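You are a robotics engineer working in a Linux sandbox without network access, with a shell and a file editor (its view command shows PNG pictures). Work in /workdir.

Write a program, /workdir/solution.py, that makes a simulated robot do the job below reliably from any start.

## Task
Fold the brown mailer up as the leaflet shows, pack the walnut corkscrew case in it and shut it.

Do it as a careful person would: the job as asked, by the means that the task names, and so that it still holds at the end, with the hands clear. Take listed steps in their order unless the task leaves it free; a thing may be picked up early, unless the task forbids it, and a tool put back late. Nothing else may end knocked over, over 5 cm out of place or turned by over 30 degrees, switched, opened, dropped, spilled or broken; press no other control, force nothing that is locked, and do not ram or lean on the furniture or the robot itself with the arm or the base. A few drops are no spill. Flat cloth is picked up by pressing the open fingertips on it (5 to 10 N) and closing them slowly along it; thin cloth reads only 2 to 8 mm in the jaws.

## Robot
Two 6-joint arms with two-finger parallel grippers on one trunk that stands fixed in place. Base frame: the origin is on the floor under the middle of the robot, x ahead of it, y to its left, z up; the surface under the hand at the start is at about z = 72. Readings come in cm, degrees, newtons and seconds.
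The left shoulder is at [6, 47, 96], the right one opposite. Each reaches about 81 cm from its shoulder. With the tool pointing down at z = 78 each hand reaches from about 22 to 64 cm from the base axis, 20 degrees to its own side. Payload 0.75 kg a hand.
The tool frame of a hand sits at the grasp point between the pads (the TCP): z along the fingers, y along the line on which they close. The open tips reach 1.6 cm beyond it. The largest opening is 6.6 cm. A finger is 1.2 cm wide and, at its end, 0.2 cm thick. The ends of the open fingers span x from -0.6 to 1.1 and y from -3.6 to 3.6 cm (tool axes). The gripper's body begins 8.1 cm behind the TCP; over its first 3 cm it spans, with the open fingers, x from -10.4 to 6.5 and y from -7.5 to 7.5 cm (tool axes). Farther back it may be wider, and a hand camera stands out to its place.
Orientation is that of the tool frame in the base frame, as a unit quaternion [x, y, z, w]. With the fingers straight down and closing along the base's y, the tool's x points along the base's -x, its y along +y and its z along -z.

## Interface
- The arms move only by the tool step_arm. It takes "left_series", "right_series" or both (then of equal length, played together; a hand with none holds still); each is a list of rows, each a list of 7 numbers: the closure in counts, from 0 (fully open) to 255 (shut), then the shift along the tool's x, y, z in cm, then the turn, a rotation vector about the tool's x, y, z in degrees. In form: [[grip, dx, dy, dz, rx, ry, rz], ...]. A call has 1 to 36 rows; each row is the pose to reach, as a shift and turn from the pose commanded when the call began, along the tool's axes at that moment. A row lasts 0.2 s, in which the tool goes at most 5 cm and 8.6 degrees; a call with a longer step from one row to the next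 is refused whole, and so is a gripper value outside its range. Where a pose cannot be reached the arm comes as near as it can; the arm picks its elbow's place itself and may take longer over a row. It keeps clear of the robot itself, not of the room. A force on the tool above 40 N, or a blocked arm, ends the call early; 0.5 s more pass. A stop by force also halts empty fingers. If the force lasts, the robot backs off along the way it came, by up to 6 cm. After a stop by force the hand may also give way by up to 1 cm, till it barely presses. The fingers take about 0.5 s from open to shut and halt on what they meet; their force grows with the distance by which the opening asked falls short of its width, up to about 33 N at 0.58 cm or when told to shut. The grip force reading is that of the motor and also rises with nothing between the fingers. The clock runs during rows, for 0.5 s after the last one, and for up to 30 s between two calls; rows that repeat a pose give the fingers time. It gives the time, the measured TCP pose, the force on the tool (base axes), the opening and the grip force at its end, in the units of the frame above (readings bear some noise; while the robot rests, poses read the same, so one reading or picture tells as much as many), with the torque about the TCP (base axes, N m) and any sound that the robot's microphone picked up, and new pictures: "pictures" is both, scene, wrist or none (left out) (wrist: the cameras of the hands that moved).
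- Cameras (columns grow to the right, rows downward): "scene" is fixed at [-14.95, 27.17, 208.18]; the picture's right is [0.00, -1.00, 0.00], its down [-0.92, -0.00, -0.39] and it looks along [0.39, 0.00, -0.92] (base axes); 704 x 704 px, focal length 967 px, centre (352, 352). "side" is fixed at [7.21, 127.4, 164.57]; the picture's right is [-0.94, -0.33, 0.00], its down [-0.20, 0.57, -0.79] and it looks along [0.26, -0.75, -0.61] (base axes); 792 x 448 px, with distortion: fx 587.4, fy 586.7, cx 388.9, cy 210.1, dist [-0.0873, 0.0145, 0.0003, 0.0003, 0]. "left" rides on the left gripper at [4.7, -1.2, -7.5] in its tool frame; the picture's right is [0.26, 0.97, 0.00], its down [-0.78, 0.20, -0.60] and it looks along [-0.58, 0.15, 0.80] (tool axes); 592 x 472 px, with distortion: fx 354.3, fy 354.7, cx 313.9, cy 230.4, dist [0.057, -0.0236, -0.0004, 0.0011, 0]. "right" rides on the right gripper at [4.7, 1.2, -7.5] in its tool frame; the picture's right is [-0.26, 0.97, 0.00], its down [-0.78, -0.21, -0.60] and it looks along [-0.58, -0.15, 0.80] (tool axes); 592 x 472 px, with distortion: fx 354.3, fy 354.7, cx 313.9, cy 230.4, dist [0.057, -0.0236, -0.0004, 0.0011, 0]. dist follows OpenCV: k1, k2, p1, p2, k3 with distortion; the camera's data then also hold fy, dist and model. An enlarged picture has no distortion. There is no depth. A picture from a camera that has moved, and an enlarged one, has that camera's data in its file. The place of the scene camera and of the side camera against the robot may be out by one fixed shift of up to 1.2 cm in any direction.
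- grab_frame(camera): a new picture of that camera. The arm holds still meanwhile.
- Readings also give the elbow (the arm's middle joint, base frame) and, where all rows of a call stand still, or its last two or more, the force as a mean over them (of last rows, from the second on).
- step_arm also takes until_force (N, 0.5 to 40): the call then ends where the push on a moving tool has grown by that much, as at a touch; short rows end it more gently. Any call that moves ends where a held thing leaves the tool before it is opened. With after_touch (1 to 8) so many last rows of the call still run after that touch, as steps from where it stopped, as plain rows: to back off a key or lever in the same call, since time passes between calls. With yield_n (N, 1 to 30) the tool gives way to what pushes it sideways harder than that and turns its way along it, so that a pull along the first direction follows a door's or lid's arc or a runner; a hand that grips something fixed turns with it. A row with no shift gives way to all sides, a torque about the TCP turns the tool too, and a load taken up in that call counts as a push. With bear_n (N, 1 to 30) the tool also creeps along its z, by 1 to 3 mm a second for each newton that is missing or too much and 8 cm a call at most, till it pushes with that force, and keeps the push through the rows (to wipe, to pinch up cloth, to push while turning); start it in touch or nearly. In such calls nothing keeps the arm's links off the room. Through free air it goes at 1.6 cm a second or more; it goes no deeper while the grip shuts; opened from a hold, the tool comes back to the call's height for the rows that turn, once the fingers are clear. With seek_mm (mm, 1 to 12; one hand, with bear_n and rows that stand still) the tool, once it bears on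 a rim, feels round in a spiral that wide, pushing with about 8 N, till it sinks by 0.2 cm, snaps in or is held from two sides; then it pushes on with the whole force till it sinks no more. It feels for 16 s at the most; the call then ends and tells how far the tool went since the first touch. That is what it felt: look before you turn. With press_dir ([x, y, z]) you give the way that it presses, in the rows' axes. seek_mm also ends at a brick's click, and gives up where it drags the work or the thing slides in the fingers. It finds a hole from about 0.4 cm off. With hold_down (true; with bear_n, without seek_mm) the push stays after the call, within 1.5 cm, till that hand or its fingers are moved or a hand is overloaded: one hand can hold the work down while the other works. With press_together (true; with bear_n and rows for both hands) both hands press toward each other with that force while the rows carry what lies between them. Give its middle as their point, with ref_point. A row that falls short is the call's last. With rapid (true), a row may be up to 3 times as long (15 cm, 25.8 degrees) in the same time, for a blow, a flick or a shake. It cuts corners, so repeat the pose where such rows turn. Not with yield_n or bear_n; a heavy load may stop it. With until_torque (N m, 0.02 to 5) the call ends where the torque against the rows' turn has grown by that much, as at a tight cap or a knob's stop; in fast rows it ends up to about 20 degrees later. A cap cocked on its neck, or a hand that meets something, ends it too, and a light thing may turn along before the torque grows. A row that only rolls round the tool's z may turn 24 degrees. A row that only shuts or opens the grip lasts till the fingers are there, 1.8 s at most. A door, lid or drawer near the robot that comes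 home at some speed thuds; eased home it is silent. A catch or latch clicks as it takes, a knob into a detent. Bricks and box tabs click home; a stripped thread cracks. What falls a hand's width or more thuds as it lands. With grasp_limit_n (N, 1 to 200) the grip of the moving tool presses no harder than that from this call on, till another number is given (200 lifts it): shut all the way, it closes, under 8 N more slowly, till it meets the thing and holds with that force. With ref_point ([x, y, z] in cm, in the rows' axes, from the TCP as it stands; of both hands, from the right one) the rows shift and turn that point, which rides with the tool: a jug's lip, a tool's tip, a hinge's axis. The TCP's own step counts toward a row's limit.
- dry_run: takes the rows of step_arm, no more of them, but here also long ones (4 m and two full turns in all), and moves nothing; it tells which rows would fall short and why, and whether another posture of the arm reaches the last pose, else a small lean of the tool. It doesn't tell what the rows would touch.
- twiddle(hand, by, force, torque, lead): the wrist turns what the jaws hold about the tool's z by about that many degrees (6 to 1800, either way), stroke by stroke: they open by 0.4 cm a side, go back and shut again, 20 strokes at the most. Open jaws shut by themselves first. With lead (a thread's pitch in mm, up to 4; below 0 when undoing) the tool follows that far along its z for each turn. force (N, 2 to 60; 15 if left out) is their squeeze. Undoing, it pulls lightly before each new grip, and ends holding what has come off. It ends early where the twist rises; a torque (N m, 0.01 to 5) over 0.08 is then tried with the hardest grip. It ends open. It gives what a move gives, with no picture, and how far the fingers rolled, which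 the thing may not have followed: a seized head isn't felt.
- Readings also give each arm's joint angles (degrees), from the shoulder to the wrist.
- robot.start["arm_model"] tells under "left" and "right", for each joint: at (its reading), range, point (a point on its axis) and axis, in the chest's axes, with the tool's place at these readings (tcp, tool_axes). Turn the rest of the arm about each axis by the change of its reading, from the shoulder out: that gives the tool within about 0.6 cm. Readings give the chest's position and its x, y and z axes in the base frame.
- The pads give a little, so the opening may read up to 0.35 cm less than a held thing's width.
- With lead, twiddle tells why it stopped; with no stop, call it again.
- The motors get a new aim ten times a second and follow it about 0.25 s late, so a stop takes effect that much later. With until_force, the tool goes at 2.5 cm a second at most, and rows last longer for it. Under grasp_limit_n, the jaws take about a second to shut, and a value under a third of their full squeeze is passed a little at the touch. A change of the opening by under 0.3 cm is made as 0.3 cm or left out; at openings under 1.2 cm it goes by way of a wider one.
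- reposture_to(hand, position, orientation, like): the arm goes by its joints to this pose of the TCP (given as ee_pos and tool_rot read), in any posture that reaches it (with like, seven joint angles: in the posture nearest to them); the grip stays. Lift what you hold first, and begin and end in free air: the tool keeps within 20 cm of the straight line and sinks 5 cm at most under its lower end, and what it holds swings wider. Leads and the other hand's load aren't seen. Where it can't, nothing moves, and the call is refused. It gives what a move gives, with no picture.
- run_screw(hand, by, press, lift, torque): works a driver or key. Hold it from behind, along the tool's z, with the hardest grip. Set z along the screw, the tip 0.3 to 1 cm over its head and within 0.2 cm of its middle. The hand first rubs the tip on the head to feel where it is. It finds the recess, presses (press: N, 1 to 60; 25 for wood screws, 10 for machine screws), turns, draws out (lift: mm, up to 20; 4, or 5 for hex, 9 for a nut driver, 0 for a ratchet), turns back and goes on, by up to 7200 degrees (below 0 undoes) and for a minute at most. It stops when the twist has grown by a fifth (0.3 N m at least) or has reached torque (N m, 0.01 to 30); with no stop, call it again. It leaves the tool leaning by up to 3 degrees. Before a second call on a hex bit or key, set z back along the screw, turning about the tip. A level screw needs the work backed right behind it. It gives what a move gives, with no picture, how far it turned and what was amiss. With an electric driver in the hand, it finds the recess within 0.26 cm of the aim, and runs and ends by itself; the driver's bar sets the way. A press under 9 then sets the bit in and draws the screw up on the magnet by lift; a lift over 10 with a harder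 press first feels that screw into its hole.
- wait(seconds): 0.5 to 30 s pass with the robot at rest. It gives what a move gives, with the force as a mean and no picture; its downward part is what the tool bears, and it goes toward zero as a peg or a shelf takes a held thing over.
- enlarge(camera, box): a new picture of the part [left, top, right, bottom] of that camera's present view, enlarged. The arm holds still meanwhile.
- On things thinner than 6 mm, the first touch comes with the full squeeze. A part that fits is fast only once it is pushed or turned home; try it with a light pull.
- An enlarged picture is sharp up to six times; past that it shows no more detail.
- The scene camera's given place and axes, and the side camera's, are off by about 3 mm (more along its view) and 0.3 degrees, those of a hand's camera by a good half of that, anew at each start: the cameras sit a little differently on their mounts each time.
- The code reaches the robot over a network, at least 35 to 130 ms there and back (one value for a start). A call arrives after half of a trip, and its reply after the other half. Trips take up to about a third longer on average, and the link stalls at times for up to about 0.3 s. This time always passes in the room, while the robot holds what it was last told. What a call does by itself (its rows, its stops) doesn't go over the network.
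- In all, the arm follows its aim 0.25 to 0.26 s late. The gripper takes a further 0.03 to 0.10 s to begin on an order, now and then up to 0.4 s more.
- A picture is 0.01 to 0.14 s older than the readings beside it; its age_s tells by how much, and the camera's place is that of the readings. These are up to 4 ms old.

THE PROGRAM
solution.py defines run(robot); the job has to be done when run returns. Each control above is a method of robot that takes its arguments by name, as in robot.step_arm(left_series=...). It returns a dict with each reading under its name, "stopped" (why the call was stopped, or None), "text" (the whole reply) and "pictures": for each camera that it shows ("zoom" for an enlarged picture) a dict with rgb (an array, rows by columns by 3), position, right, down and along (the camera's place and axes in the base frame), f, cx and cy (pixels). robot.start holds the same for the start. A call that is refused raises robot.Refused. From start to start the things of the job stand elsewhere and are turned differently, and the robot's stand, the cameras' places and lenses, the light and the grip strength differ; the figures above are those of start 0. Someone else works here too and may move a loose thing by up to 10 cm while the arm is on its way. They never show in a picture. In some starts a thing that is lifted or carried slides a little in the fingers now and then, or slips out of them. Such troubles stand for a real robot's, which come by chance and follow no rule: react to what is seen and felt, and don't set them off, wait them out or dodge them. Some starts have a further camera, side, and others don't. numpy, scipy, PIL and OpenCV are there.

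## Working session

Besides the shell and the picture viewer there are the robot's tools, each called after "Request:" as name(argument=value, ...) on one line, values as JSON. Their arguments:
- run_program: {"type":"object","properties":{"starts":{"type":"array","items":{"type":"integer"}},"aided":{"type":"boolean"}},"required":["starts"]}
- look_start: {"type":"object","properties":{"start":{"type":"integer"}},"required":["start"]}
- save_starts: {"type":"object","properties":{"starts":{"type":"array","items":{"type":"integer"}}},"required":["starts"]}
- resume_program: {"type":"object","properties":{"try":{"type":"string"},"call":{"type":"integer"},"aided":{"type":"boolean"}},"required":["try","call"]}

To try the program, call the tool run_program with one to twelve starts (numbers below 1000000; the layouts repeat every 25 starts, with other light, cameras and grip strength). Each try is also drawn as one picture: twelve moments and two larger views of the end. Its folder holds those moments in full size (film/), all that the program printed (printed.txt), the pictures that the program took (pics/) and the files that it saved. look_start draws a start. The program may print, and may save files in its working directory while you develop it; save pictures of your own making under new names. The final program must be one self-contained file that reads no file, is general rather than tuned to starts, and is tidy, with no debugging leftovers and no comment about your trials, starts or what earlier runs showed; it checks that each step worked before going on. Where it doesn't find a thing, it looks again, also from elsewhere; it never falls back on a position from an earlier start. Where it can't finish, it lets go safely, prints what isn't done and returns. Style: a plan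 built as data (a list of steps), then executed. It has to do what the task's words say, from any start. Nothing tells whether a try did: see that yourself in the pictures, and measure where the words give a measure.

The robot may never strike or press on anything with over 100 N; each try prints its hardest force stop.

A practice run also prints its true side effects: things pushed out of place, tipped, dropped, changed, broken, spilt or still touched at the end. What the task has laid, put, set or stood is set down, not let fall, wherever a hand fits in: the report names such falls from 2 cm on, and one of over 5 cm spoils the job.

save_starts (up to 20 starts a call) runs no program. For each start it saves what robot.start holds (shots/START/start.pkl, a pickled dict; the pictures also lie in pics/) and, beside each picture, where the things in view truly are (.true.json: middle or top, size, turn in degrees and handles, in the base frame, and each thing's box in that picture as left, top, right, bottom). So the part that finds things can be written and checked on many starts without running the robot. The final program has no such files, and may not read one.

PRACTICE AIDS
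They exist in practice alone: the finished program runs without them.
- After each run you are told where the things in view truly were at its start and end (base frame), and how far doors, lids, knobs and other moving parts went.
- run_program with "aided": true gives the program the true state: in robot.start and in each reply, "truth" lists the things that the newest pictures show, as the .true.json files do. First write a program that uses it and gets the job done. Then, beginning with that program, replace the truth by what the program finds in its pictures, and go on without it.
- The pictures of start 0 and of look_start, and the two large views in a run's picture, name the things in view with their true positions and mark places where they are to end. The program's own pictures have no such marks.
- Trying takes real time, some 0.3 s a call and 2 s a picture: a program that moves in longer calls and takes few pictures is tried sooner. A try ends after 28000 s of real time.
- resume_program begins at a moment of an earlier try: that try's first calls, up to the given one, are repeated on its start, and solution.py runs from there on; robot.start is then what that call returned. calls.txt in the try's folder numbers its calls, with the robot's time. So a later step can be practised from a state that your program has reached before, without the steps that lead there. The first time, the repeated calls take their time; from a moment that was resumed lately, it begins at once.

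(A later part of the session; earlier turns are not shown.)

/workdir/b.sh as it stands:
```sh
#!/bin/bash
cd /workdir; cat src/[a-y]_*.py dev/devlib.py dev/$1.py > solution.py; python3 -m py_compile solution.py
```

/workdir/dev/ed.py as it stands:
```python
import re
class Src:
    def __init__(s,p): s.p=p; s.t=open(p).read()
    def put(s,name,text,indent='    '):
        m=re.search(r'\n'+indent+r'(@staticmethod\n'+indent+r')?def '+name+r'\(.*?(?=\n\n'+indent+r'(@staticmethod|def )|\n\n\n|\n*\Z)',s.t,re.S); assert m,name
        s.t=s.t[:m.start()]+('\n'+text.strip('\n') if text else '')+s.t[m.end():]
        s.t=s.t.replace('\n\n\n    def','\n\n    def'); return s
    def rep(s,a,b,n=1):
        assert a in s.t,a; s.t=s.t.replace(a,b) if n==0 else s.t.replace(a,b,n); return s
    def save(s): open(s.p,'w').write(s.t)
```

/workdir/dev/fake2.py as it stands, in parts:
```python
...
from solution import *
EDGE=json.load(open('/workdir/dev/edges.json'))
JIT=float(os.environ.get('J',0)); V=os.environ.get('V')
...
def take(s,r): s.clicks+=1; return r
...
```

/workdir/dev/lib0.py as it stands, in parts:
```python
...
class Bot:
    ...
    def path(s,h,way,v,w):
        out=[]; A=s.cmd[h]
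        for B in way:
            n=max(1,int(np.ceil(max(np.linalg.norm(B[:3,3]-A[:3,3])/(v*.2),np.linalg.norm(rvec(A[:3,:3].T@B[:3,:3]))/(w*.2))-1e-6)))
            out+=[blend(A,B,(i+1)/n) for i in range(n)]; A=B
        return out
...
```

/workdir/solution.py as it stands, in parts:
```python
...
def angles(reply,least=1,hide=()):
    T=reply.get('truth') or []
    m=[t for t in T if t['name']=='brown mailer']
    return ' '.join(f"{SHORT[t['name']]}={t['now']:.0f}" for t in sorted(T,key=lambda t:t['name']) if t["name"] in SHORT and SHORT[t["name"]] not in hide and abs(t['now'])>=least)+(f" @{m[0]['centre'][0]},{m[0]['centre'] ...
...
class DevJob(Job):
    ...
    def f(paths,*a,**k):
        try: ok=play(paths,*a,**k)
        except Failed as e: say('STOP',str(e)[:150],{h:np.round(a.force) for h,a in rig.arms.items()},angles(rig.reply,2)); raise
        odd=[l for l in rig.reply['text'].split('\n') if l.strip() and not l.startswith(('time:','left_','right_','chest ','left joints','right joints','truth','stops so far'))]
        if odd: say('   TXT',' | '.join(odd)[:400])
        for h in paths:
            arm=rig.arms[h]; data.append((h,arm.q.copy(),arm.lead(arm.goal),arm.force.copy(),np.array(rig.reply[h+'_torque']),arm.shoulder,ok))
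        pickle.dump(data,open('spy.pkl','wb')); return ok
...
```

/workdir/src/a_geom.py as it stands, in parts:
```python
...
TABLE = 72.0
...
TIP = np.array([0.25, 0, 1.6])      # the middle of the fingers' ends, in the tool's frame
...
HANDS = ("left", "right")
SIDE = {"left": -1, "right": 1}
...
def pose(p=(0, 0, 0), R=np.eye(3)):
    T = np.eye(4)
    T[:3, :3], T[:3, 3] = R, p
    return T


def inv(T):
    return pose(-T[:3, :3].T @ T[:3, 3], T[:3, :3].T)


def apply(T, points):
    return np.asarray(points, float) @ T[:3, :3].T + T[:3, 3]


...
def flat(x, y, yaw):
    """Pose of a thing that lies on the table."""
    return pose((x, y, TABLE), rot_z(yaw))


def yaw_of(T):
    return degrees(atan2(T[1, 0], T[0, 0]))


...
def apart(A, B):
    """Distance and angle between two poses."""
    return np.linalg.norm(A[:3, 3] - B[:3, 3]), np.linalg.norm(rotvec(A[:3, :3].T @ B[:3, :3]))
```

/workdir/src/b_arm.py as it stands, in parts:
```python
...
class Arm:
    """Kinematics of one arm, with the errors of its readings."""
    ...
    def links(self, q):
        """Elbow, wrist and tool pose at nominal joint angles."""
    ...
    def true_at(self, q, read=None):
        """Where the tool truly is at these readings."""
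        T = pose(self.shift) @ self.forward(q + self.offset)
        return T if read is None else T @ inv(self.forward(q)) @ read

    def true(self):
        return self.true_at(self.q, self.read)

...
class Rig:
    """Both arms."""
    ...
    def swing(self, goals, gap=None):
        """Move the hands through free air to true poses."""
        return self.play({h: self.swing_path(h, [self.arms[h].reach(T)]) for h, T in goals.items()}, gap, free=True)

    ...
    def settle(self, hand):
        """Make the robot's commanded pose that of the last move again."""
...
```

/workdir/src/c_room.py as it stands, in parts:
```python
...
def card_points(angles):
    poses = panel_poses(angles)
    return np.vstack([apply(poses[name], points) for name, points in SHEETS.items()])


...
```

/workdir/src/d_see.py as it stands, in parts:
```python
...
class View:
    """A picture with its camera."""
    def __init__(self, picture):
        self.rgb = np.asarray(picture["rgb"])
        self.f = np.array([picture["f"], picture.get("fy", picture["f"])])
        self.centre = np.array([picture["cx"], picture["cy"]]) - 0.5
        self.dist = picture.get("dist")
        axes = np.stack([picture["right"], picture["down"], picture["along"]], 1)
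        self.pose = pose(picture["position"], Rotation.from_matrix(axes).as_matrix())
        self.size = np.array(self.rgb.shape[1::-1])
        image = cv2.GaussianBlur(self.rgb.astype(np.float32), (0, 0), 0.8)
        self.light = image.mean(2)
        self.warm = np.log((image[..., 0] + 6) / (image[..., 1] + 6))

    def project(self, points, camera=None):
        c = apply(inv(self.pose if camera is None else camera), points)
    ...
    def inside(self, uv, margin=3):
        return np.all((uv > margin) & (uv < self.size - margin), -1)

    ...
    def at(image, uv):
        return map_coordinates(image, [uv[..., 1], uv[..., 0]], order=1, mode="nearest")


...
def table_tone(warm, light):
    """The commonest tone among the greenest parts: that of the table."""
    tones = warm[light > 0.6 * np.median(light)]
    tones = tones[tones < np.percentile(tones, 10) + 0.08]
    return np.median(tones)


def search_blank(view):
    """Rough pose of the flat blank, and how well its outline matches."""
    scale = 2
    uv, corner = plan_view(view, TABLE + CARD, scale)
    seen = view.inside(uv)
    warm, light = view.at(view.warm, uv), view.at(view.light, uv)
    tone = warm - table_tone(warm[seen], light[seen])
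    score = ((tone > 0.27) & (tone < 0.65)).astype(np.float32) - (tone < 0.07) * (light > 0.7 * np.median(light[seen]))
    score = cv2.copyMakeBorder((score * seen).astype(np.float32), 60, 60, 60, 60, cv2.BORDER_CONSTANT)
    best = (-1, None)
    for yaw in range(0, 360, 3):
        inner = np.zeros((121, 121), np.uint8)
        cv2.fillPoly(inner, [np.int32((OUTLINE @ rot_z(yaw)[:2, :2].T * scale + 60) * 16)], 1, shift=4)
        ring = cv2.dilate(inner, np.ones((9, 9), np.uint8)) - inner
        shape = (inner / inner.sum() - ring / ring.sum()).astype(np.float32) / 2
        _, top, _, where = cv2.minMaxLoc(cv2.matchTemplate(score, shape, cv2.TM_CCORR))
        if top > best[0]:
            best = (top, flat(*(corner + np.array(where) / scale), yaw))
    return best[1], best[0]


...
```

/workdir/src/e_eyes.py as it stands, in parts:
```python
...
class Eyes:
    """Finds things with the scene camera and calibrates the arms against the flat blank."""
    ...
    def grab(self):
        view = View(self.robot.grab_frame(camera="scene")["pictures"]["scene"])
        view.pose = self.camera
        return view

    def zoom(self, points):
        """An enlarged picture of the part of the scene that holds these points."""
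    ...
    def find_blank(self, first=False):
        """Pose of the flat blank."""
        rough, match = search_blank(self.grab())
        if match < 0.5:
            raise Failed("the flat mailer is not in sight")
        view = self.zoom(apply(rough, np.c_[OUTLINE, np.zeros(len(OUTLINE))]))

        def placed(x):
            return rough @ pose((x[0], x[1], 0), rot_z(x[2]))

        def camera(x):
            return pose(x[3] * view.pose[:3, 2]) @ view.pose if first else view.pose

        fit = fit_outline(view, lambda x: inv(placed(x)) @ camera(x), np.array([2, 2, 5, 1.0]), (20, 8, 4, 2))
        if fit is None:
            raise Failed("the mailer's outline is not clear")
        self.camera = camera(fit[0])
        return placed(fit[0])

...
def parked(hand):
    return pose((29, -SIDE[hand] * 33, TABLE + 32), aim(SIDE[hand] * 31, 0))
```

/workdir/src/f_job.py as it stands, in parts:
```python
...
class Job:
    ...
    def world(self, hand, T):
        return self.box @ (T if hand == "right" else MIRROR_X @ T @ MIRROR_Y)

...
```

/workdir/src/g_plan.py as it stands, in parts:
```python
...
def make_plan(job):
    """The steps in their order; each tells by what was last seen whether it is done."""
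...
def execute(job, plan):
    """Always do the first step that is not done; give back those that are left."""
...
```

```bash
cd /workdir && python3 - <<'E'
import sys; sys.path.insert(0,'dev')
from ed import Src
s=Src('src/d_see.py')
s.rep('''        self.warm = np.log((image[..., 0] + 6) / (image[..., 1] + 6))
''','''        self.warm = np.log((image[..., 0] + 6) / (image[..., 1] + 6))
        self.green = -self.warm / 2 + np.log((image[..., 1] + 6) / (image[..., 2] + 6)) / 2
''')
s.rep('''def search_blank(view):''','''def find_table_edge(view):
    """The y at which the table ends on the right."""
    x, y = np.meshgrid(np.arange(30, 70, 0.5), np.arange(10, -40, -0.25))
    uv = view.project(np.stack([x, y, np.full_like(x, TABLE)], -1))
    warm, green = view.at(view.warm, uv), view.at(view.green, uv)
    alike = np.abs(warm - table_tone(warm[:80], view.at(view.light, uv[:80]))) < 0.06
    table = alike & (green > np.median(green[:80][alike[:80]]) - 0.05) & view.inside(uv)
    return y[np.argmax(np.cumsum(table.mean(1) - 0.15)), 0]


def search_blank(view):''').save()
E
cat > dev/devlib.py <<'E'
import pickle, time, os
np.set_printoptions(precision=2, suppress=True, linewidth=200)
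def say(*a):
    open('log.txt','a').write(' '.join(str(x) for x in a)+'\n')
NAMES={'front wall':'front','back wall':'back','lid':'lid','tuck flap':'tuck'}
for h in HANDS:
    for a,b in (('front ear','front ear'),('back ear','back ear'),('outer wall','outer'),('wall top','top'),('inner wall','inner'),('lid wing','wing')): NAMES[f'{h} {a}']=f'{h} {b}'
SHORT={n:(''.join(w[0] for w in n.split()) if ' ' in n else {'front':'F','back':'B'}.get(n,n)) for n in NAMES.values()}
def truth_box(reply):
    T={t['name']:t for t in reply.get('truth') or []}
    ang={NAMES[k[13:]]:t['now'] for k,t in T.items() if k[13:] in NAMES}
    case=[(t['centre'],t['yaw'],t.get('tilt')) for k,t in T.items() if 'walnut' in k]
    m=T.get('brown mailer'); return (flat(*m['centre'][:2],m['yaw']) if m else None),ang,(case[0] if case else None),(m or {}).get('tilt')
def show(ang,old={}): return ' '.join(f'{SHORT[k]}={v:.0f}' for k,v in sorted(ang.items()) if k in SHORT and abs(v-old.get(k,0))>2.5)
def where(B): return f'@{B[0,3]:.1f},{B[1,3]:.1f} {yaw_of(B):.0f}' if B is not None else ''
def wsnap(rig,h,name,off,half=70):
    sg=-SIDE[h]
    right=np.array([.26*sg,.97,0]); down=np.array([-.78,.2*sg,-.6]); along=np.array([-.58,.15*sg,.8]); d=np.array(off)-[4.7,-1.2*sg,-7.5]
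    u=354*(d@right)/(d@along)+314; v=354*(d@down)/(d@along)+230
    u=np.clip(u,half*1.25,592-half*1.25); v=np.clip(v,half,472-half)
    r=rig.robot.enlarge(camera=h,box=[int(u-half*1.25),int(v-half),int(u+half*1.25),int(v+half)])
    cv2.imwrite(f'{name}_w.png',r['pictures']['zoom']['rgb'][:,:,::-1]); return r
class Counted:
    """counts the calls and remembers the last pictures' replies"""
    def __init__(s,robot,n=0): s.robot=robot; s.start=robot.start; s.Refused=robot.Refused; s.n=n; s.last={}
    def __getattr__(s,name):
        def call(**k):
            s.n+=1; r=getattr(s.robot,name)(**k); s.last[name]=r
            odd=[l for l in r.get('text','').split('\n') if l.strip() and not l.startswith(('time:','left_','right_','chest ','left joints','right joints','truth','stops so far'))]
            if odd and name not in('grab_frame','enlarge') and 'pictures' not in k: say('      TXT',' | '.join(odd)[:220])
            return r
        return call
def packpic(p): return {**{k:v for k,v in p.items() if k!='rgb'},'png':cv2.imencode('.png',np.asarray(p['rgb']))[1]}
class Notes:
    D=np.eye(4); n=0; seen={}; pics={}
    def note(self,tag,hands=('right',),y=0):
        out=[]; f=lambda v:'('+' '.join(f'{x:.1f}' for x in v)+')'
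        for hand in hands:
            a=self.rig.arms[hand]; T=inv(self.box)@a.true(); G=inv(self.box)@(self.world(hand,self.aimed) if hasattr(self,'aimed') and tag not in('off','tilted','dragged','took','set','pulled') else a.true_at(a.goal))
            if tag!='off': out.append(f"{hand[0].upper()}{f(apply(T,TIP)-apply(G,TIP))} g{a.gap:.1f} F{np.linalg.norm(a.force):.0f}")
        H=self.holder
        if H and H[0] not in hands:
            a=self.rig.arms[H[0]]; out.append(f"H{f(self.box[:3,:3].T@(apply(a.true(),TIP)-apply(H[1],TIP)))}")
        B,ang,case,tilt=truth_box(self.rig.reply)
        say('   ',tag,*out,show(ang,self.seen),where(B),f't{tilt}' if tilt else '')
        if tag in self.pics: self.n+=1; wsnap(self.rig,hands[0],f'{self.n:02d}{tag}',self.pics[tag],45)
    def begin(self,name):
        self.step=name; self.rig.take(self.rig.robot.wait(seconds=0.5)) if self.marks else 0
        say(f"# {name}  t={self.rig.reply['time']:.0f} call={self.rig.robot.n} wall={time.time()-T0:.0f}")
        if self.marks:
            d={k:v for k,v in self.__dict__.items() if k not in('rig','eyes')}
            pickle.dump((d,self.rig.arms,self.rig.clicks,{k:v for k,v in self.eyes.__dict__.items() if k not in('rig','robot','sights','scene')},self.scene0),open(f's{self.rig.robot.n}.pkl','wb'))
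    marks=True
    def recover(self):
        import traceback; say('   FAIL',traceback.format_exc().strip().split('\n')[-1][:200]); Job.recover(self)
    def record(self,creases,before):
        R=self.rig.robot; full,zoom=R.last['grab_frame'],R.last['enlarge']
        B,ang,case,tilt=truth_box(full); B2,ang2,_,_=truth_box(zoom); ang={**ang2,**ang}; B=B if B is not None else B2
        self.n+=1; old=self.seen; self.seen={**old,**ang}
        pickle.dump(dict(step=getattr(self,'step',''),creases=creases,before=before,full=packpic(full['pictures']['scene']),zoom=packpic(zoom['pictures']['zoom']),box=B,D=self.D,angles=self.seen,shown=list(ang),case=case,tilt=tilt,camera=self.eyes.camera,
                         arms={h:(a.links(a.q+a.offset),a.gap,a.shoulder) for h,a in self.rig.arms.items()},holder=self.holder,edge=self.edge),open(f'look{R.n:03d}.pkl','wb'))
        return B,ang,case,tilt,old
class DevJob(Notes,Job):
    def look(self,*creases):
        before=(self.box,dict(self.angles),self.case)
        if max(self.angles.values())<5 and not creases:
            first=self.box is None; self.box=self.eyes.find_blank(first); B,ang,case,tilt,old=self.record(creases,before)
            if first: self.edge=find_table_edge(self.eyes.last_full)
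            self.D=pose(self.box[:3,3]-B[:3,3])
        else:
            self.eyes.grab(); self.eyes.zoom(np.vstack([apply(pose((x,y,0))@self.box,card_points(self.angles)) for x in(-2,2) for y in(-2,2)]))
            B,ang,case,tilt,old=self.record(creases,before); self.angles.update(ang)
            if B is not None: self.box=self.D@B
        if case: self.case=self.D@flat(*case[0][:2],case[1])
        say('    =>',show(ang,old),where(B),f't{tilt}' if tilt else '',case if case and (before[2] is None or apart(before[2],self.case)[0]>.3) else '')
T0=time.time()
def start_job(robot,cls=DevJob):
    j=cls(Counted(robot)); j.scene0=robot.start['pictures']['scene']; j.rig.swing({h:parked(h) for h in HANDS}); j.look(); return j
def load_job(run,call,robot,cls=DevJob):
    d,arms,clicks,e,scene=pickle.load(open(f'/workdir/runs/{run}/s{call}.pkl','rb'))
    j=cls.__new__(cls); j.__dict__.update(d); j.rig=Rig.__new__(Rig); R=Counted(robot,call); j.rig.__dict__.update(robot=R,arms=arms,clicks=clicks,reply=robot.start)
    j.eyes=Eyes.__new__(Eyes); j.eyes.__dict__.update(e,rig=j.rig,robot=R,scene=View(scene),sights={h:[] for h in HANDS}); return j
def finish(j):
    left=execute(j,make_plan(j)); say('LEFT',[s.name for s in left][:2],f"t={j.rig.reply['time']:.0f} wall={time.time()-T0:.0f}"); j.recover() if j.holder else 0
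E
python3 - <<'E'
import sys; sys.path.insert(0,'/workdir/dev')
from ed import Src
s=Src('/workdir/src/e_eyes.py'); s.rep("        rough, match = search_blank(self.grab())","        self.last_full = self.grab()\n        rough, match = search_blank(self.last_full)").save()
s=Src('/workdir/dev/devlib.py'); s.rep("('rig','robot','sights','scene')","('rig','robot','sights','scene','last_full')").rep("pickle.dump((d,self.rig.arms,","pickle.dump((d,{h:a.__dict__ for h,a in self.rig.arms.items()},").rep("    j=cls.__new__(cls);","    for h,v in list(arms.items()): arms[h]=Arm.__new__(Arm); arms[h].__dict__.update(v)\n    j=cls.__new__(cls);").save()
E
cat > dev/all.py <<'E'
def run(robot):
    j=start_job(robot); j.rig.settle('left'); finish(j)
E
./b.sh none; python3 dev/fake2.py 2 15; ./b.sh all
```

```text
start 2 [ 58. -11.] 57 -23.25
    left [] 593s cpu 6
start 15 [53.  1.] -71 -12.25
    pull
    left [] 653s cpu 7
```

Request:
run_program(starts=[0,15,9], aided=true)

```text
start 0: the program ran to its end; ended at 972 s after 470 calls; force stops 1, the hardest at 40 N; side effects: none; picture: runs/060_start0/film.png
truly, at the start (base frame, cm): brown mailer middle [32.6, 7.8, 72.1], turned -92.0 degrees; walnut corkscrew case middle [53.3, -6.8, 73.4], turned 40.0 degrees; brown mailer inside top [33.0, 7.8, 72.3], turned -92.0 degrees; brown mailer right back ear middle [39.7, -3.1, 72.1], turned to 0.0 degrees (shut 90.0, open 0.0); brown mailer right inner wall middle [32.1, -8.8, 72.1], turned to 0.0 degrees (shut 90.0, open 0.0); brown mailer right wall top middle [32.1, -6.1, 72.1], turned to 0.0 degrees (shut 90.0, open 0.0); brown mailer right outer wall middle [32.2, -3.4, 72.1], turned to -0.0 degrees (shut 90.0, open 0.0); brown mailer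 right lid wing middle [47.4, -2.1, 72.1], turned to 0.0 degrees (shut 90.0, open 0.0); brown mailer right front ear middle [24.9, -2.6, 72.1], turned to -0.0 degrees (shut 90.0, open 0.0); brown mailer back wall middle [40.2, 7.6, 72.1], turned to -0.0 degrees (shut 90.0, open 0.0); brown mailer lid middle [47.6, 7.3, 72.1], turned to -0.0 degrees (shut 90.0, open 0.0); brown mailer left back ear middle [40.4, 18.3, 72.1], turned to 0.0 degrees (shut 90.0, open 0.0); brown mailer left outer wall middle [33.0, 19.1, 72.1], turned to -0.0 degrees (shut 90.0, open 0.0); brown mailer left wall top middle [33.1, 21.8, 72.1], turned to -0.0 degrees (shut 90.0, open 0.0); brown mailer left inner wall middle [33.2, 24.5, 72.1], turned to 0.0 degrees (shut 90.0, open 0.0); brown mailer tuck flap middle [54.6, 7.0, 72.1], turned to 0.0 degrees (shut 90.0, open 0.0)
truly, at the end (base frame, cm): brown mailer middle [49.8, 10.6, 72.1], turned -50.0 degrees; walnut corkscrew case middle [48.4, 8.4, 73.7], turned 131.0 degrees; brown mailer inside top [50.1, 10.8, 72.3], turned -50.0 degrees; brown mailer left lid wing middle [45.1, 16.3, 78.8], turned to 97.6 degrees (shut 90.0, open 0.0); brown mailer left wall top middle [44.3, 17.1, 77.0], turned to 80.8 degrees (shut 90.0, open 0.0); brown mailer left outer wall middle [44.1, 17.3, 74.6], turned to 89.5 degrees (shut 90.0, open 0.0); brown mailer left inner wall middle [44.6, 16.8, 74.7], turned to 98.2 degrees (shut 90.0, open 0.0); brown mailer left front ear middle [42.1, 15.2, 74.4], turned to 89.4 degrees (shut 90.0, open 0.0); brown mailer left back ear middle [46.6, 18.9, 74.4], turned to 89.4 degrees (shut 90.0, open 0.0); brown mailer tuck flap middle [46.3, 7.5, 82.5], turned to 54.7 degrees (shut 90.0, open 0.0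); brown mailer lid middle [50.8, 11.3, 80.0], turned to 51.2 degrees (shut 90.0, open 0.0); brown mailer front wall middle [45.9, 7.2, 74.5], turned to 90.5 degrees (shut 90.0, open 0.0); grooved oak batten middle [48.0, 64.0, 81.1], turned -90.0 degrees; brown mailer back wall middle [53.8, 13.9, 74.6], turned to 90.5 degrees (shut 90.0, open 0.0)
truly, parts that move: brown mailer right back ear turns from 90 (shut) to 0 (open) degrees: 0 at the start, -30.8 to 150.4 on the way, 89.4 at the end; brown mailer right inner wall turns from 90 (shut) to 0 (open) degrees: 0 at the start, 0 to 111.5 on the way, 85.6 at the end; brown mailer right wall top turns from 90 (shut) to 0 (open) degrees: 0 at the start, -0.8 to 98.4 on the way, 93.6 at the end; brown mailer right outer wall turns from 90 (shut) to 0 (open) degrees: -0 at the start, -0.6 to 90.8 on the way, 89.4 at the end; brown mailer right lid wing turns from 90 (shut) to 0 (open) degrees: 0 at the start, 0 to 172 on the way, 97.9 at the end; brown mailer right front ear turns from 90 (shut) to 0 (open) degrees: -0 at the start, -44.4 to 166.3 on the way, 89.4 at the end; brown mailer back wall turns from 90 (shut) to 0 (open) degrees: -0 at the start, -0 to 149.1 on the way, 90.5 at the end; brown mailer lid turns from 90 (shut) to 0 (open) degrees: -0 at the start, -10.3 to 86.5 on the way, 51.2 at the end
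close the lid: a pose was out of reach
close the lid: a pose was out of reach
set the mailer square for the lid: stopped in row 3 (right hand): the force on the tool passed its limit at 40 N (the readings are from after the stop); the commanded pose is now the measured one
set the mailer square for the lid: the right hand cannot reach [47.1  2.4 76. ]

start 15: the program ran to its end; ended at 1091 s after 551 calls; force stops 3, the hardest at 45 N; side effects: none; picture: runs/060_start15/film.png
truly, at the start (base frame, cm): brown mailer middle [37.2, 21.7, 72.1], turned -87.0 degrees; walnut corkscrew case middle [52.7, 0.7, 73.4], turned -71.0 degrees; brown mailer inside top [37.6, 21.8, 72.3], turned -87.0 degrees; brown mailer left front ear middle [29.2, 32.1, 72.1], turned to -0.0 degrees (shut 90.0, open 0.0); brown mailer left outer wall middle [36.6, 33.0, 72.1], turned to -0.0 degrees (shut 90.0, open 0.0); brown mailer left wall top middle [36.5, 35.7, 72.1], turned to -0.0 degrees (shut 90.0, open 0.0); brown mailer left inner wall middle [36.3, 38.4, 72.1], turned to 0.0 degrees (shut 90.0, open 0.0); brown mailer front wall middle [29.7, 21.4, 72.1], turned to 0.0 degrees (shut 90.0, open 0.0); brown mailer left back ear middle [44.1, 32.8, 72.1], turned to 0.0 degrees (shut 90.0, open 0.0); brown mailer back wall middle [44.8, 22.1, 72.1], turned to -0.0 degrees (shut 90.0, open 0.0); brown mailer left lid wing middle [51.8, 31.9, 72.1], turned to 0.0 degrees (shut 90.0, open 0.0); brown mailer right front ear middle [30.3, 10.7, 72.1], turned to -0.0 degrees (shut 90.0, open 0.0); brown mailer right outer wall middle [37.8, 10.5, 72.1], turned to -0.0 degrees (shut 90.0, open 0.0); brown mailer lid middle [52.1, 22.5, 72.1], turned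 to -0.0 degrees (shut 90.0, open 0.0); brown mailer right back ear middle [45.2, 11.4, 72.1], turned to 0.0 degrees (shut 90.0, open 0.0); brown mailer right wall top middle [37.9, 7.8, 72.1], turned to 0.0 degrees (shut 90.0, open 0.0)
truly, at the end (base frame, cm): brown mailer middle [38.4, 5.8, 72.1], turned -83.0 degrees; walnut corkscrew case middle [36.3, 4.3, 73.7], turned -85.0 degrees; brown mailer inside top [38.8, 5.9, 72.3], turned -83.0 degrees; brown mailer left lid wing middle [38.4, 13.4, 80.3], turned to 98.0 degrees (shut 90.0, open 0.0); brown mailer tuck flap middle [36.1, 5.5, 85.7], turned to 44.2 degrees (shut 90.0, open 0.0); brown mailer left wall top middle [37.3, 14.3, 77.0], turned to 90.4 degrees (shut 90.0, open 0.0); brown mailer left front ear middle [34.4, 13.9, 74.4], turned to 89.4 degrees (shut 90.0, open 0.0); brown mailer left outer wall middle [37.3, 14.6, 74.6], turned to 89.4 degrees (shut 90.0, open 0.0); brown mailer left inner wall middle [37.4, 13.9, 74.6], turned to 88.7 degrees (shut 90.0, open 0.0); brown mailer left back ear middle [40.3, 14.7, 74.4], turned to 89.4 degrees (shut 90.0, open 0.0); brown mailer lid middle [40.8, 6.1, 81.1], turned to 34.0 degrees (shut 90.0, open 0.0); brown mailer front wall middle [33.3, 5.2, 74.5], turned to 89.4 degrees (shut 90.0, open 0.0); brown mailer right lid wing middle [40.3, -1.5, 80.3], turned to 97.2 degrees (shut 90.0, open 0.0); brown mailer back wall middle [43.5, 6.5, 74.6], turned to 89.5 degrees (shut 90.0, open 0.0); brown mailer right wall top middle [39.5, -2.6, 76.9], turned to 93.4 degrees (shut 90.0, open 0.0); brown mailer right front ear middle [36.5, -3.0, 74.4], turned to 89.4 degrees (shut 90.0, open 0.0)
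truly, parts that move: brown mailer left front ear turns from 90 (shut) to 0 (open) degrees: -0 at the start, -39.9 to 164.7 on the way, 89.4 at the end; brown mailer left outer wall turns from 90 (shut) to 0 (open) degrees: -0 at the start, -0 to 90.8 on the way, 89.4 at the end; brown mailer left wall top turns from 90 (shut) to 0 (open) degrees: -0 at the start, -4.4 to 99 on the way, 90.4 at the end; brown mailer left inner wall turns from 90 (shut) to 0 (open) degrees: 0 at the start, -6.9 to 109.8 on the way, 88.7 at the end; brown mailer front wall turns from 90 (shut) to 0 (open) degrees: 0 at the start, 0 to 149.5 on the way, 89.4 at the end; brown mailer left back ear turns from 90 (shut) to 0 (open) degrees: 0 at the start, -31.2 to 154.6 on the way, 89.4 at the end; brown mailer back wall turns from 90 (shut) to 0 (open) degrees: -0 at the start, -0.1 to 149.2 on the way, 89.5 at the end; brown mailer left lid wing turns from 90 (shut) to 0 (open) degrees: 0 at the start, 0 to 172 on the way, 98 at the end
close the lid: a pose was out of reach
close the lid: a pose was out of reach
roll in the right inner wall: stopped in row 11 (right hand): the force on the tool passed its limit at 41 N (the readings are from after the stop); the commanded pose is now the measured one
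roll in the right inner wall: stopped in row 11 (right hand): the force on the tool passed its limit at 40 N (the readings are from after the stop); the commanded pose is now the measured one
close the lid: a pose was out of reach
roll in the right inner wall: stopped in row 11 (right hand): the force on the tool passed its limit at 45 N (the readings are from after the stop); the commanded pose is now the measured one

start 9: the program ran to its end; ended at 187 s after 130 calls; force stops 0; side effects: none; picture: runs/060_start9/film.png
truly, at the start (base frame, cm): brown mailer middle [37.6, 7.9, 72.1], turned 12.0 degrees; walnut corkscrew case middle [44.0, -13.7, 73.4], turned -29.0 degrees; brown mailer inside top [37.5, 8.3, 72.3], turned 12.0 degrees; brown mailer right lid wing middle [43.7, 24.6, 72.1], turned to 0.0 degrees (shut 90.0, open 0.0); brown mailer lid middle [34.5, 22.5, 72.1], turned to -0.0 degrees (shut 90.0, open 0.0); brown mailer tuck flap middle [33.1, 29.4, 72.1], turned to 0.0 degrees (shut 90.0, open 0.0); brown mailer right back ear middle [46.5, 17.4, 72.1], turned to 0.0 degrees (shut 90.0, open 0.0); brown mailer back wall middle [36.0, 15.3, 72.1], turned to -0.0 degrees (shut 90.0, open 0.0); brown mailer left front ear middle [28.7, -1.6, 72.1], turned to -0.0 degrees (shut 90.0, open 0.0); brown mailer right outer wall middle [48.6, 10.2, 72.1], turned to -0.0 degrees (shut 90.0, open 0.0); brown mailer right wall top middle [51.3, 10.8, 72.1], turned to 0.0 degrees (shut 90.0, open 0.0); brown mailer front wall middle [39.2, 0.5, 72.1], turned to 0.0 degrees (shut 90.0, open 0.0); brown mailer left lid wing middle [25.3, 20.7, 72.1], turned to 0.0 degrees (shut 90.0, open 0.0); brown mailer right inner wall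 middle [53.9, 11.4, 72.1], turned to 0.0 degrees (shut 90.0, open 0.0); brown mailer left back ear middle [25.6, 12.9, 72.1], turned to 0.0 degrees (shut 90.0, open 0.0); brown mailer left outer wall middle [26.6, 5.5, 72.1], turned to -0.0 degrees (shut 90.0, open 0.0)
truly, at the end (base frame, cm): brown mailer middle [39.8, 5.8, 72.1], turned -41.0 degrees; walnut corkscrew case middle [60.6, -18.9, 73.4], turned 0.0 degrees; brown mailer inside top [40.1, 6.1, 72.3], turned -41.0 degrees; brown mailer left inner wall middle [27.3, 16.8, 72.2], turned to -0.0 degrees (shut 90.0, open 0.0); brown mailer left back ear middle [36.7, 18.4, 72.2], turned to 0.1 degrees (shut 90.0, open 0.0); brown mailer left lid wing middle [42.7, 23.3, 72.2], turned to 0.0 degrees (shut 90.0, open 0.0); brown mailer left wall top middle [29.3, 15.0, 72.2], turned to -0.0 degrees (shut 90.0, open 0.0); brown mailer left outer wall middle [31.4, 13.2, 72.2], turned to 0.0 degrees (shut 90.0, open 0.0); grooved oak batten middle [43.0, 59.0, 81.1], turned -90.0 degrees; brown mailer left front ear middle [26.9, 7.3, 72.2], turned to 0.0 degrees (shut 90.0, open 0.0); brown mailer lid middle [49.7, 17.0, 72.2], turned to 0.0 degrees (shut 90.0, open 0.0); grooved oak batten middle [50.0, 59.0, 81.1], turned -90.0 degrees; brown mailer back wall middle [44.8, 11.5, 72.2], turned to 0.0 degrees (shut 90.0, open 0.0); brown mailer tuck flap middle [54.3, 22.3, 72.2], turned to -0.0 degrees (shut 90.0, open 0.0); oval beech biscuit middle [29.3, 61.6, 73.7], turned -90.0 degrees; oval beech biscuit middle [24.9, 61.6, 73.7], turned -90.0 degrees
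truly, parts that move: brown mailer right lid wing turns from 90 (shut) to 0 (open) degrees: 0 at the start, 0 to 0.3 on the way, 0.3 at the end; brown mailer lid turns from 90 (shut) to 0 (open) degrees: -0 at the start, -0 to -0 on the way, 0 at the end; brown mailer tuck flap turns from 90 (shut) to 0 (open) degrees: 0 at the start, 0 to 0 on the way, -0 at the end; brown mailer right back ear turns from 90 (shut) to 0 (open) degrees: 0 at the start, 0 to 0.2 on the way, 0.2 at the end; brown mailer back wall turns from 90 (shut) to 0 (open) degrees: -0 at the start, -0 to 0.1 on the way, 0 at the end; brown mailer left front ear turns from 90 (shut) to 0 (open) degrees: -0 at the start, -0 to -0 on the way, 0 at the end; brown mailer right outer wall turns from 90 (shut) to 0 (open) degrees: -0 at the start, -0 to 0.2 on the way, 0.1 at the end; brown mailer right wall top turns from 90 (shut) to 0 (open) degrees: 0 at the start, 0 to 0 on the way, 0 at the end
move the case out of the way of the front and back walls: the jaws did not close on the case
```

```bash
cd /workdir; ls runs | tail -3; for d in $(ls -d runs/* | tail -3); do echo $d; tail -1 $d/log.txt; done
```

```text
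060_start0
060_start15
060_start9
runs/060_start0
LEFT ['set the mailer square for the lid', 'close the lid'] t=972 wall=1424
runs/060_start15
LEFT ['set the mailer square for the ears and side walls', 'roll in the right inner wall'] t=1091 wall=1703
runs/060_start9
LEFT ['set the mailer square for the front and back walls', 'feel the table with the left hand'] t=186 wall=301
```

```bash
cd /workdir && cut -c1-170 runs/060_start0/log.txt | sed 's/^ *//; s/ wall=[0-9]*//' | tr '\n' '|' | sed 's/|# /\n# /g' | cut -c1-900
```

```text
=>  @32.6,7.8 -92  ([53.3, -6.8, 73.4], 40.0, 0)
# calibrate the left arm  t=5 call=5|=>  @32.6,7.8 -92  |=>  @32.6,7.8 -92  
# calibrate the right arm  t=21 call=21|=>  @32.6,7.8 -92  |=>  @32.6,7.8 -92  
# move the case out of the way of the front and back walls  t=38 call=37|took R(-0.4 0.1 0.1) g4.7 F6  @32.6,7.8 -92 |set R(-0.1 0.3 0.4) g6.6 F6  @32.6,7.8 -92 |=>  @32.6,7.8 -92  ([60.6, -14.2, 73.4], 0.0, 0)
# set the mailer square for the front and back walls  t=56 call=49|dragged L(1.0 -0.2 1.1) g6.6 F26  @34.8,4.9 -89 |=>  @34.9,4.8 -89  
# feel the table with the left hand  t=69 call=58|held L(0.0 0.1 0.2) g6.6 F19  @34.9,4.7 -89 |=>  @34.9,4.8 -89  
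# feel the table with the right hand  t=85 call=66|held R(0.3 0.2 0.1) g6.6 F18  @34.9,4.9 -90 |=>  @34.8,4.8 -89  
# loosen the front wall  t=100 call=74|pinched L(-0.1 -0.0 -0.0) g4.5 F16  @34.8,4.8 -89 |tilted L(0.8 -0.4 1.5) g4.4 F25 F=51 @34.9,4.8 -90 |dwelt L(0.1 0.1 -0.0) g4.4 F23 F=51 @34.9,4.7 -90 |eased L(-0.3 0.4 -0.5) g0.7 F16 F=23 @34.8,4.8 -90 |opened L(-0.1 0.2 0.0) g5.5 F16 F=23 @34.8,4.8 -90 |off F=23 @34.8,4.8 -90 |=> F=23 @34.8,4.8 -90  
# raise the front wall  t=129 call=87|held R(0.3 0.1 -0.0) g6.6 F16  @34.9,4.9 -90 |over L(0.3 -0.2 0.4) g3.1 F30 H(0.4 -0.1 -0.0) F=144 lfe=-16 rfe=-16 @34.8,4.9 -90 |dwelt L(0.3 -0.0 0.1) g3.1 F15 H(0.4 -0.1 -0.0) F=151 lfe=-44 rfe=-44 @34.8,4.8 -90 |off H(0.4 -0.1 -0.0) F=89 lfe=-22 rfe=-22 @34.8,4.8 -90 |=> F=89 lfe=-22 rfe=-22 @34.8,4.8 -90  
# lift the lid  t=174 call=102|held R(0.2 -0.1 -0.1) g6.6 F16  @34.8,4.8 -90 |lifted L(0.0 -0.2 0.0) g6.6 F24 H(0.1 -0.1 -0.1) B=5 lid=5 @34.7,4.8 -90 |rolled L(-0.1 -0.2 0.1) g6.6 F20 H(0.1 -0.1 -0.1) B=7 lw=3 lid=7 @34.7,4.8 -90 |past L(-0.1 -0.1 -0.1) g6.6 F17 H(0.1 -0.1 -0.1) B=28 lw=9 lid=13 @34.7,4.8 -90 |up L(0.4 -0.2 0.0) g6.6 F15 H(0.1 -0.1 -0.1) B=76 lw=7 lid=10 @34.7,4.8 -90 |off H(0.2 -0.1 -0.1) B=39 @34.7,4.8 -90 |=>  @34.7,4.7 -90  
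# raise the back wall  t=221 call=121|held R(0.1 -0.1 0.0) g6.6 F22 B=38 @34.7,4.8 -90 |upright L(-0.0 -0.2 -0.2) g0.0 F16 H(0.1 -0.1 -0.0) B=114 lid=8 @34.6,4.8 -90 |over L(0.5 -1.2 1.3) g0.0 F28 H(0.1 -0.0 -0.0) B=142 lbe=-9 lid=21 rbe=-9 @34.7,4.8 -90 |off H(0.1 -0.1 0.0) B=88 F=85 lbe=-13 lid=9 rbe=-13 @34.6,4.8 -89 |=> F=85 lbe=-13 lid=9 @34.6,4.8 -89  
# set the mailer square for the ears and side walls  t=263 call=137|gripped R(0.0 0.3 -0.0) g0.2 F12 B=87 F=88 rbe=-13 @34.8,4.8 -89 |=> B=86 F=90 rbe=-13 @37.7,2.3 -88  
# fold in the left back ear  t=276 call=146|over L(-0.5 0.2 -0.1) g0.0 F10 H(0.0 -0.0 -0.0) B=76 lbe=153 @37.7,2.3 -88 |off H(0.0 -0.0 -0.0) B=76 lbe=91 @37.7,2.3 -88 |=> B=76 lbe=91 @37.7,2.3 -88  
# fold in the left front ear  t=300 call=155|over L(0.2 -0.7 -0.2) g3.7 F10 H(0.0 0.0 -0.0) lfe=167 @37.7,2.3 -88 |off H(0.0 0.0 -0.0) lfe=99 @37.7,2.4 -88 |=> lfe=99 @37.7,2.4 -88  
# fold in the right back ear  t=325 call=164|gripped L(0.2 -0.0 0.1) g0.2 F16  @37.8,2.4 -88 |over R(0.4 0.5 -0.1) g0.0 F10 H(0.0 -0.1 0.1) rbe=149 @37.8,2.5 -88 |off H(0.0 -0.1 0.1) rbe=89 @37.7,2.6 -88 |=> rbe=89 @37.7,2.6 -88  
# fold in the right front ear  t=365 call=179|over R(-0.1 -0.6 -0.1) g3.7 F11 H(-0.0 -0.1 0.1) rfe=166 @37.7,2.6 -88 |off H(-0.0 -0.1 0.1) rfe=99 @37.7,2.6 -88 |=> rfe=99 @37.7,2.6 -88  
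# set the back wall upright  t=390 call=188|nudged R(-0.1 0.4 0.0) g0.0 F16 H(-0.0 -0.1 0.1) B=93 @37.7,2.6 -88 t2|off H(-0.0 -0.1 0.1) B=88 @37.7,2.6 -88 |=> B=88 @37.7,2.6 -88  
# raise the right outer wall  t=402 call=196|tilted L(-0.1 -0.1 -0.2) g0.2 F14  @37.7,2.8 -87 t6|under R(0.5 0.7 -0.1) g2.0 F10 H(-0.8 0.2 1.2)  @38.0,3.2 -87 t6|down R(-0.2 0.1 0.1) g2.0 F9 H(-0.5 0.3 0.0) F=91 ri=11 ro=16 rt=12 @38.0,3.1 -87 |up R(-0.4 -0.7 0.2) g2.0 F9 H(-0.4 0.2 0.0) ri=6 ro=89 rt=7 @38.0,3.0 -87 |over R(-0.0 -0.2 0.1) g2.0 F13 H(-0.4 0.3 0.0) rbe=96 ri=9 ro=91 rt=72 @38.0,3.0 -87 |off H(-0.3 0.3 0.0) ro=51 rt=41 @38.1,2.9 -87 |=> ro=51 @38.1,2.9 -87  
# roll in the right inner wall  t=431 call=209|t160 R(0.0 0.3 0.4) g2.4 F6 H(-0.1 0.4 0.0) rfe=94 ri=57 ro=90 rt=98 @38.2,2.8 -87 |clamp R(-0.0 0.4 0.7) g1.9 F19 H(-0.1 0.4 0.0) rfe=91 ri=78 ro=90 rt=84 @38.2,2.9 -87 |rock R(0.4 0.7 0.4) g1.0 F7 H(-0.2 0.5 0.0) rfe=90 ri=112 ro=90 rt=68 @38.3,3.0 -86 |TXT heard: click|rock R(0.0 0.6 0.6) g0.9 F13 H(-0.1 0.4 0.0) rfe=90 ri=100 ro=90 rt=81 @38.3,2.9 -86 |off H(-0.1 0.4 0.0) rfe=89 ri=99 ro=90 rt=80 @38.3,2.9 -86 |=> rfe=89 ri=99 ro=90 rt=80 @38.3,2.9 -86  
# raise the left outer wall  t=457 call=222|gripped R(-0.2 0.1 0.3) g0.2 F14  @38.4,2.8 -86 t1|tilted R(-0.2 0.1 0.3) g0.2 F13  @38.3,2.8 -86 t7|under L(-0.4 0.7 -0.0) g2.0 F11 H(0.5 0.3 0.8)  @38.6,2.3 -86 t6|down L(0.3 -0.1 0.0) g2.0 F9 H(0.6 0.3 0.2) li=9 lo=18 lt=10 @38.4,2.2 -85 |up L(0.6 -0.9 0.1) g2.0 F9 H(0.5 0.5 0.2) lo=87 lt=4 @38.9,2.0 -88 |over L(0.6 -0.6 0.2) g1.9 F13 H(0.5 0.6 0.2) lbe=94 li=8 lo=91 lt=61 @38.9,2.0 -88 |off H(0.5 0.6 0.2) lo=50 lt=35 @39.0,2.0 -88 |=> lo=50 @39.0,2.0 -88  
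# roll in the left inner wall  t=502 call=241|t160 L(0.0 0.3 0.2) g2.4 F8 H(0.4 0.6 0.2) lfe=94 li=56 lo=90 lt=99 @39.0,2.1 -88 |clamp L(-0.4 0.6 0.5) g0.9 F19 H(0.4 0.7 0.2) lfe=90 li=110 lo=90 lt=70 @39.1,1.9 -89 |rock L(0.1 0.4 0.4) g1.0 F16 H(0.4 0.6 0.2) lfe=90 li=112 lo=90 lt=68 @39.0,2.1 -88 |TXT heard: click|rock L(-0.1 0.2 0.4) g0.9 F18 H(0.3 0.5 0.2) lfe=90 li=100 lo=90 lt=80 @38.9,2.2 -88 |off H(0.3 0.5 0.2) lfe=89 li=99 lo=90 lt=80 @38.9,2.2 -88 |=> lfe=89 li=99 lo=90 lt=80 @38.9,2.2 -88  
# pack the case  t=528 call=254|took R(-0.3 0.3 0.1) g4.7 F16  @38.9,2.3 -87 |above R(0.4 -0.2 -0.0) g4.7 F12  @38.9,2.3 -87 |in R(-0.4 0.6 0.8) g4.7 F13 lid=-0 @39.0,2.3 -87 |down R(-0.2 0.5 0.4) g4.7 F12 lid=-7 @39.0,2.2 -86 |open R(-0.1 0.6 0.4) g5.6 F8 lid=-10 @38.8,2.2 -86 |off lid=-2 @38.8,2.0 -84 |=> lid=-2 @38.8,2.0 -84  ([39.4, 2.2, 73.7], 93.0, 0)
# set the mailer square for the lid  t=561 call=270|gripped R(-0.0 0.1 -0.0) g0.2 F13  @38.8,2.1 -84 |=>  @39.7,1.5 -89  ([40.2, 1.6, 73.7], 88.0, 0)
# fold the right wing  t=573 call=279|gripped L(0.1 -0.3 -0.4) g0.2 F15  @39.7,1.5 -89 |over R(-0.0 0.5 0.2) g0.0 F17 H(-0.2 -0.7 -0.4) rw=172 tuck=-2 @39.5,1.8 -90 |off rw=98 @39.6,1.7 -90 |=> rw=98 @39.6,1.7 -90  
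# fold the left wing  t=613 call=296|gripped R(0.1 -0.1 -0.0) g0.2 F19  @39.6,1.7 -90 |over L(0.6 0.2 0.4) g0.0 F15 H(0.1 -0.4 -0.0) lw=172 @39.3,1.5 -88 |off lw=98 @39.3,1.5 -88 |=> lw=98 @39.3,1.5 -88  ([39.9, 1.7, 73.7], 89.0, 0)
# fold the tuck flap  t=646 call=311|gripped R(-0.2 0.1 0.2) g0.2 F11  @39.3,1.5 -88 |over R(-0.3 -0.5 -0.2) g0.2 F11 lid=21 tuck=89 @40.8,1.8 -86 |dwelt R(-0.4 -0.5 -0.2) g0.2 F7 lid=21 tuck=89 @40.8,1.8 -86 |back R(-0.2 -0.1 0.1) g0.2 F2 lid=8 tuck=47 @40.8,1.5 -87 |off lid=8 tuck=47 @40.8,1.5 -87 |=> lid=8 tuck=47 @40.8,1.5 -87  ([40.9, 1.7, 73.7], 90.0, 0)
# close the lid  t=678 call=322|at R(-0.1 0.1 0.2) g4.6 F5  @40.8,1.5 -87 |pushed R(1.1 0.9 -0.9) g3.7 F8 lid=38 tuck=96 @43.3,1.0 -83 |TXT stopped in row 9 (right hand): the held thing left the tool; the commanded pose is now the measured one|pinched R(0.4 -0.2 -0.7) g2.7 F19 lid=50 tuck=68 @43.7,1.4 -84 |entered R(0.5 0.5 -0.4) g2.7 F5 lid=78 tuck=59 @43.8,1.5 -84 |pressed R(0.4 -0.5 -1.0) g5.0 F9 lid=80 tuck=55 @44.5,1.6 -84 |off lid=44 tuck=55 @44.6,1.6 -84 |=> lid=44 tuck=55 @44.6,1.6 -84  ([44.1, 1.7, 73.7], 94.0, 0)
# set the mailer square for the lid  t=701 call=334|gripped R(-0.7 0.3 1.0) g0.3 F23 ri=94 rt=85 rw=102 @44.6,3.7 -84 |=> ri=94 rt=85 @41.4,2.7 -91 t1 ([40.9, 2.7, 73.8], 86.0, 1)
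# set the mailer square for the lid  t=716 call=343|=>  @39.4,1.7 -91 t1 ([38.9, 1.7, 73.8], 86.0, 1)
# close the lid  t=720 call=348|at R(0.0 0.1 0.1) g4.6 F4 lid=34 ri=85 rt=94 tuck=51 @33.7,1.6 -105 |TXT right hand out of reach, approached as far as the arm can: row 18 (row 18: joint 6 at its end (1 is at the shoulder); short by 0.6 cm and 6.0 degrees)|FAIL <run_path>.Failed: a pose was out of reach|=> lid=49 ri=85 rt=94 tuck=46 @34.0,-0.5 -106  ([33.4, -0.3, 73.7], 73.0, 0)
# set the mailer square for the ears and side walls  t=746 call=358|gripped R(1.0 -0.6 -1.3) g0.0 F2 lid=61 tuck=62 @36.8,-0.1 -97 |=> tuck=54 @39.7,2.4 -89  ([38.5, 2.4, 73.7], 88.0, 0)
# close the lid  t=762 call=367|at R(-0.0 -0.1 0.0) g4.6 F6  @39.2,0.6 -84 |TXT right hand out of reach, approached as far as the arm can: row 18 (row 18: joint 6 at its end (1 is at the shoulder); short by 0.5 cm and 6.0 degrees)|FAIL <run_path>.Failed: a pose was out of reach|=>  @43.3,-0.1 -75  ([42.0, -0.8, 73.7], 102.0, 0)
# set the mailer square for the lid  t=787 call=377|TXT stopped in row 3 (right hand): the force on the tool passed its limit at 40 N (the readings are from after the stop); the commanded pose is now the measured one|FAIL <run_path>.Failed: stopped in row 3 (right hand): the force on the tool passed its limit at 40 N (the readings are from after the stop); the commanded pose is now|=> tuck=42 @44.7,1.0 -74  ([43.3, 0.4, 73.7], 103.0, 0)
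# set the mailer square for the lid  t=804 call=386|gripped R(0.8 -0.8 -1.8) g0.0 F4 lid=71 tuck=63 @46.7,2.1 -63 |=> tuck=55 @47.2,2.6 -61  ([45.6, 1.5, 73.7], 114.0, 0)
# set the mailer square for the lid  t=819 call=395|gripped R(-0.2 1.2 2.1) g0.2 F38  @46.9,5.8 -60 t5|=> ri=83 rt=96 @43.1,3.7 -92 t18 ([40.5, 3.3, 74.5], 87.0, 18)
# set the mailer square for the ears and side walls  t=841 call=406|gripped R(1.0 -0.8 -1.8) g0.0 F4 lid=70 tuck=62 @45.1,4.4 -77 |=>  @45.5,4.8 -75  ([43.1, 3.7, 73.7], 105.0, 0)
# set the mailer square for the ears and side walls  t=863 call=417|gripped R(-0.5 1.1 2.0) g0.2 F32  @45.8,8.3 -74 t6|=>  @40.6,4.8 -91 t11 ([38.0, 4.1, 74.2], 89.0, 11)
# set the mailer square for the ears and side walls  t=886 call=428|gripped R(1.1 -0.6 -1.8) g0.0 F3 lid=71 tuck=63 @43.0,5.1 -79 |=>  @43.6,5.5 -77  ([41.3, 4.3, 73.7], 103.0, 0)
# set the mailer square for the ears and side walls  t=908 call=439|gripped R(1.1 -0.8 -1.8) g0.0 F4 lid=70 tuck=62 @45.9,6.5 -67 |=>  @46.3,7.0 -66  ([44.3, 5.3, 73.7], 114.0, 0)
# set the mailer square for the lid  t=929 call=450|gripped R(1.1 -1.0 -2.4) g0.0 F4 lid=66 tuck=62 @48.1,9.1 -56 |=>  @48.3,9.5 -56  ([46.6, 7.5, 73.7], 124.0, 0)
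# set the mailer square for the lid  t=952 call=461|FAIL <run_path>.Failed: the right hand cannot reach [47.1  2.4 76. ]|=>  @49.8,10.6 -50  ([48.4, 8.4, 73.7], 131.0, 0)|LEFT ['set the mailer square for the lid', 'close the lid'] t=972|
```

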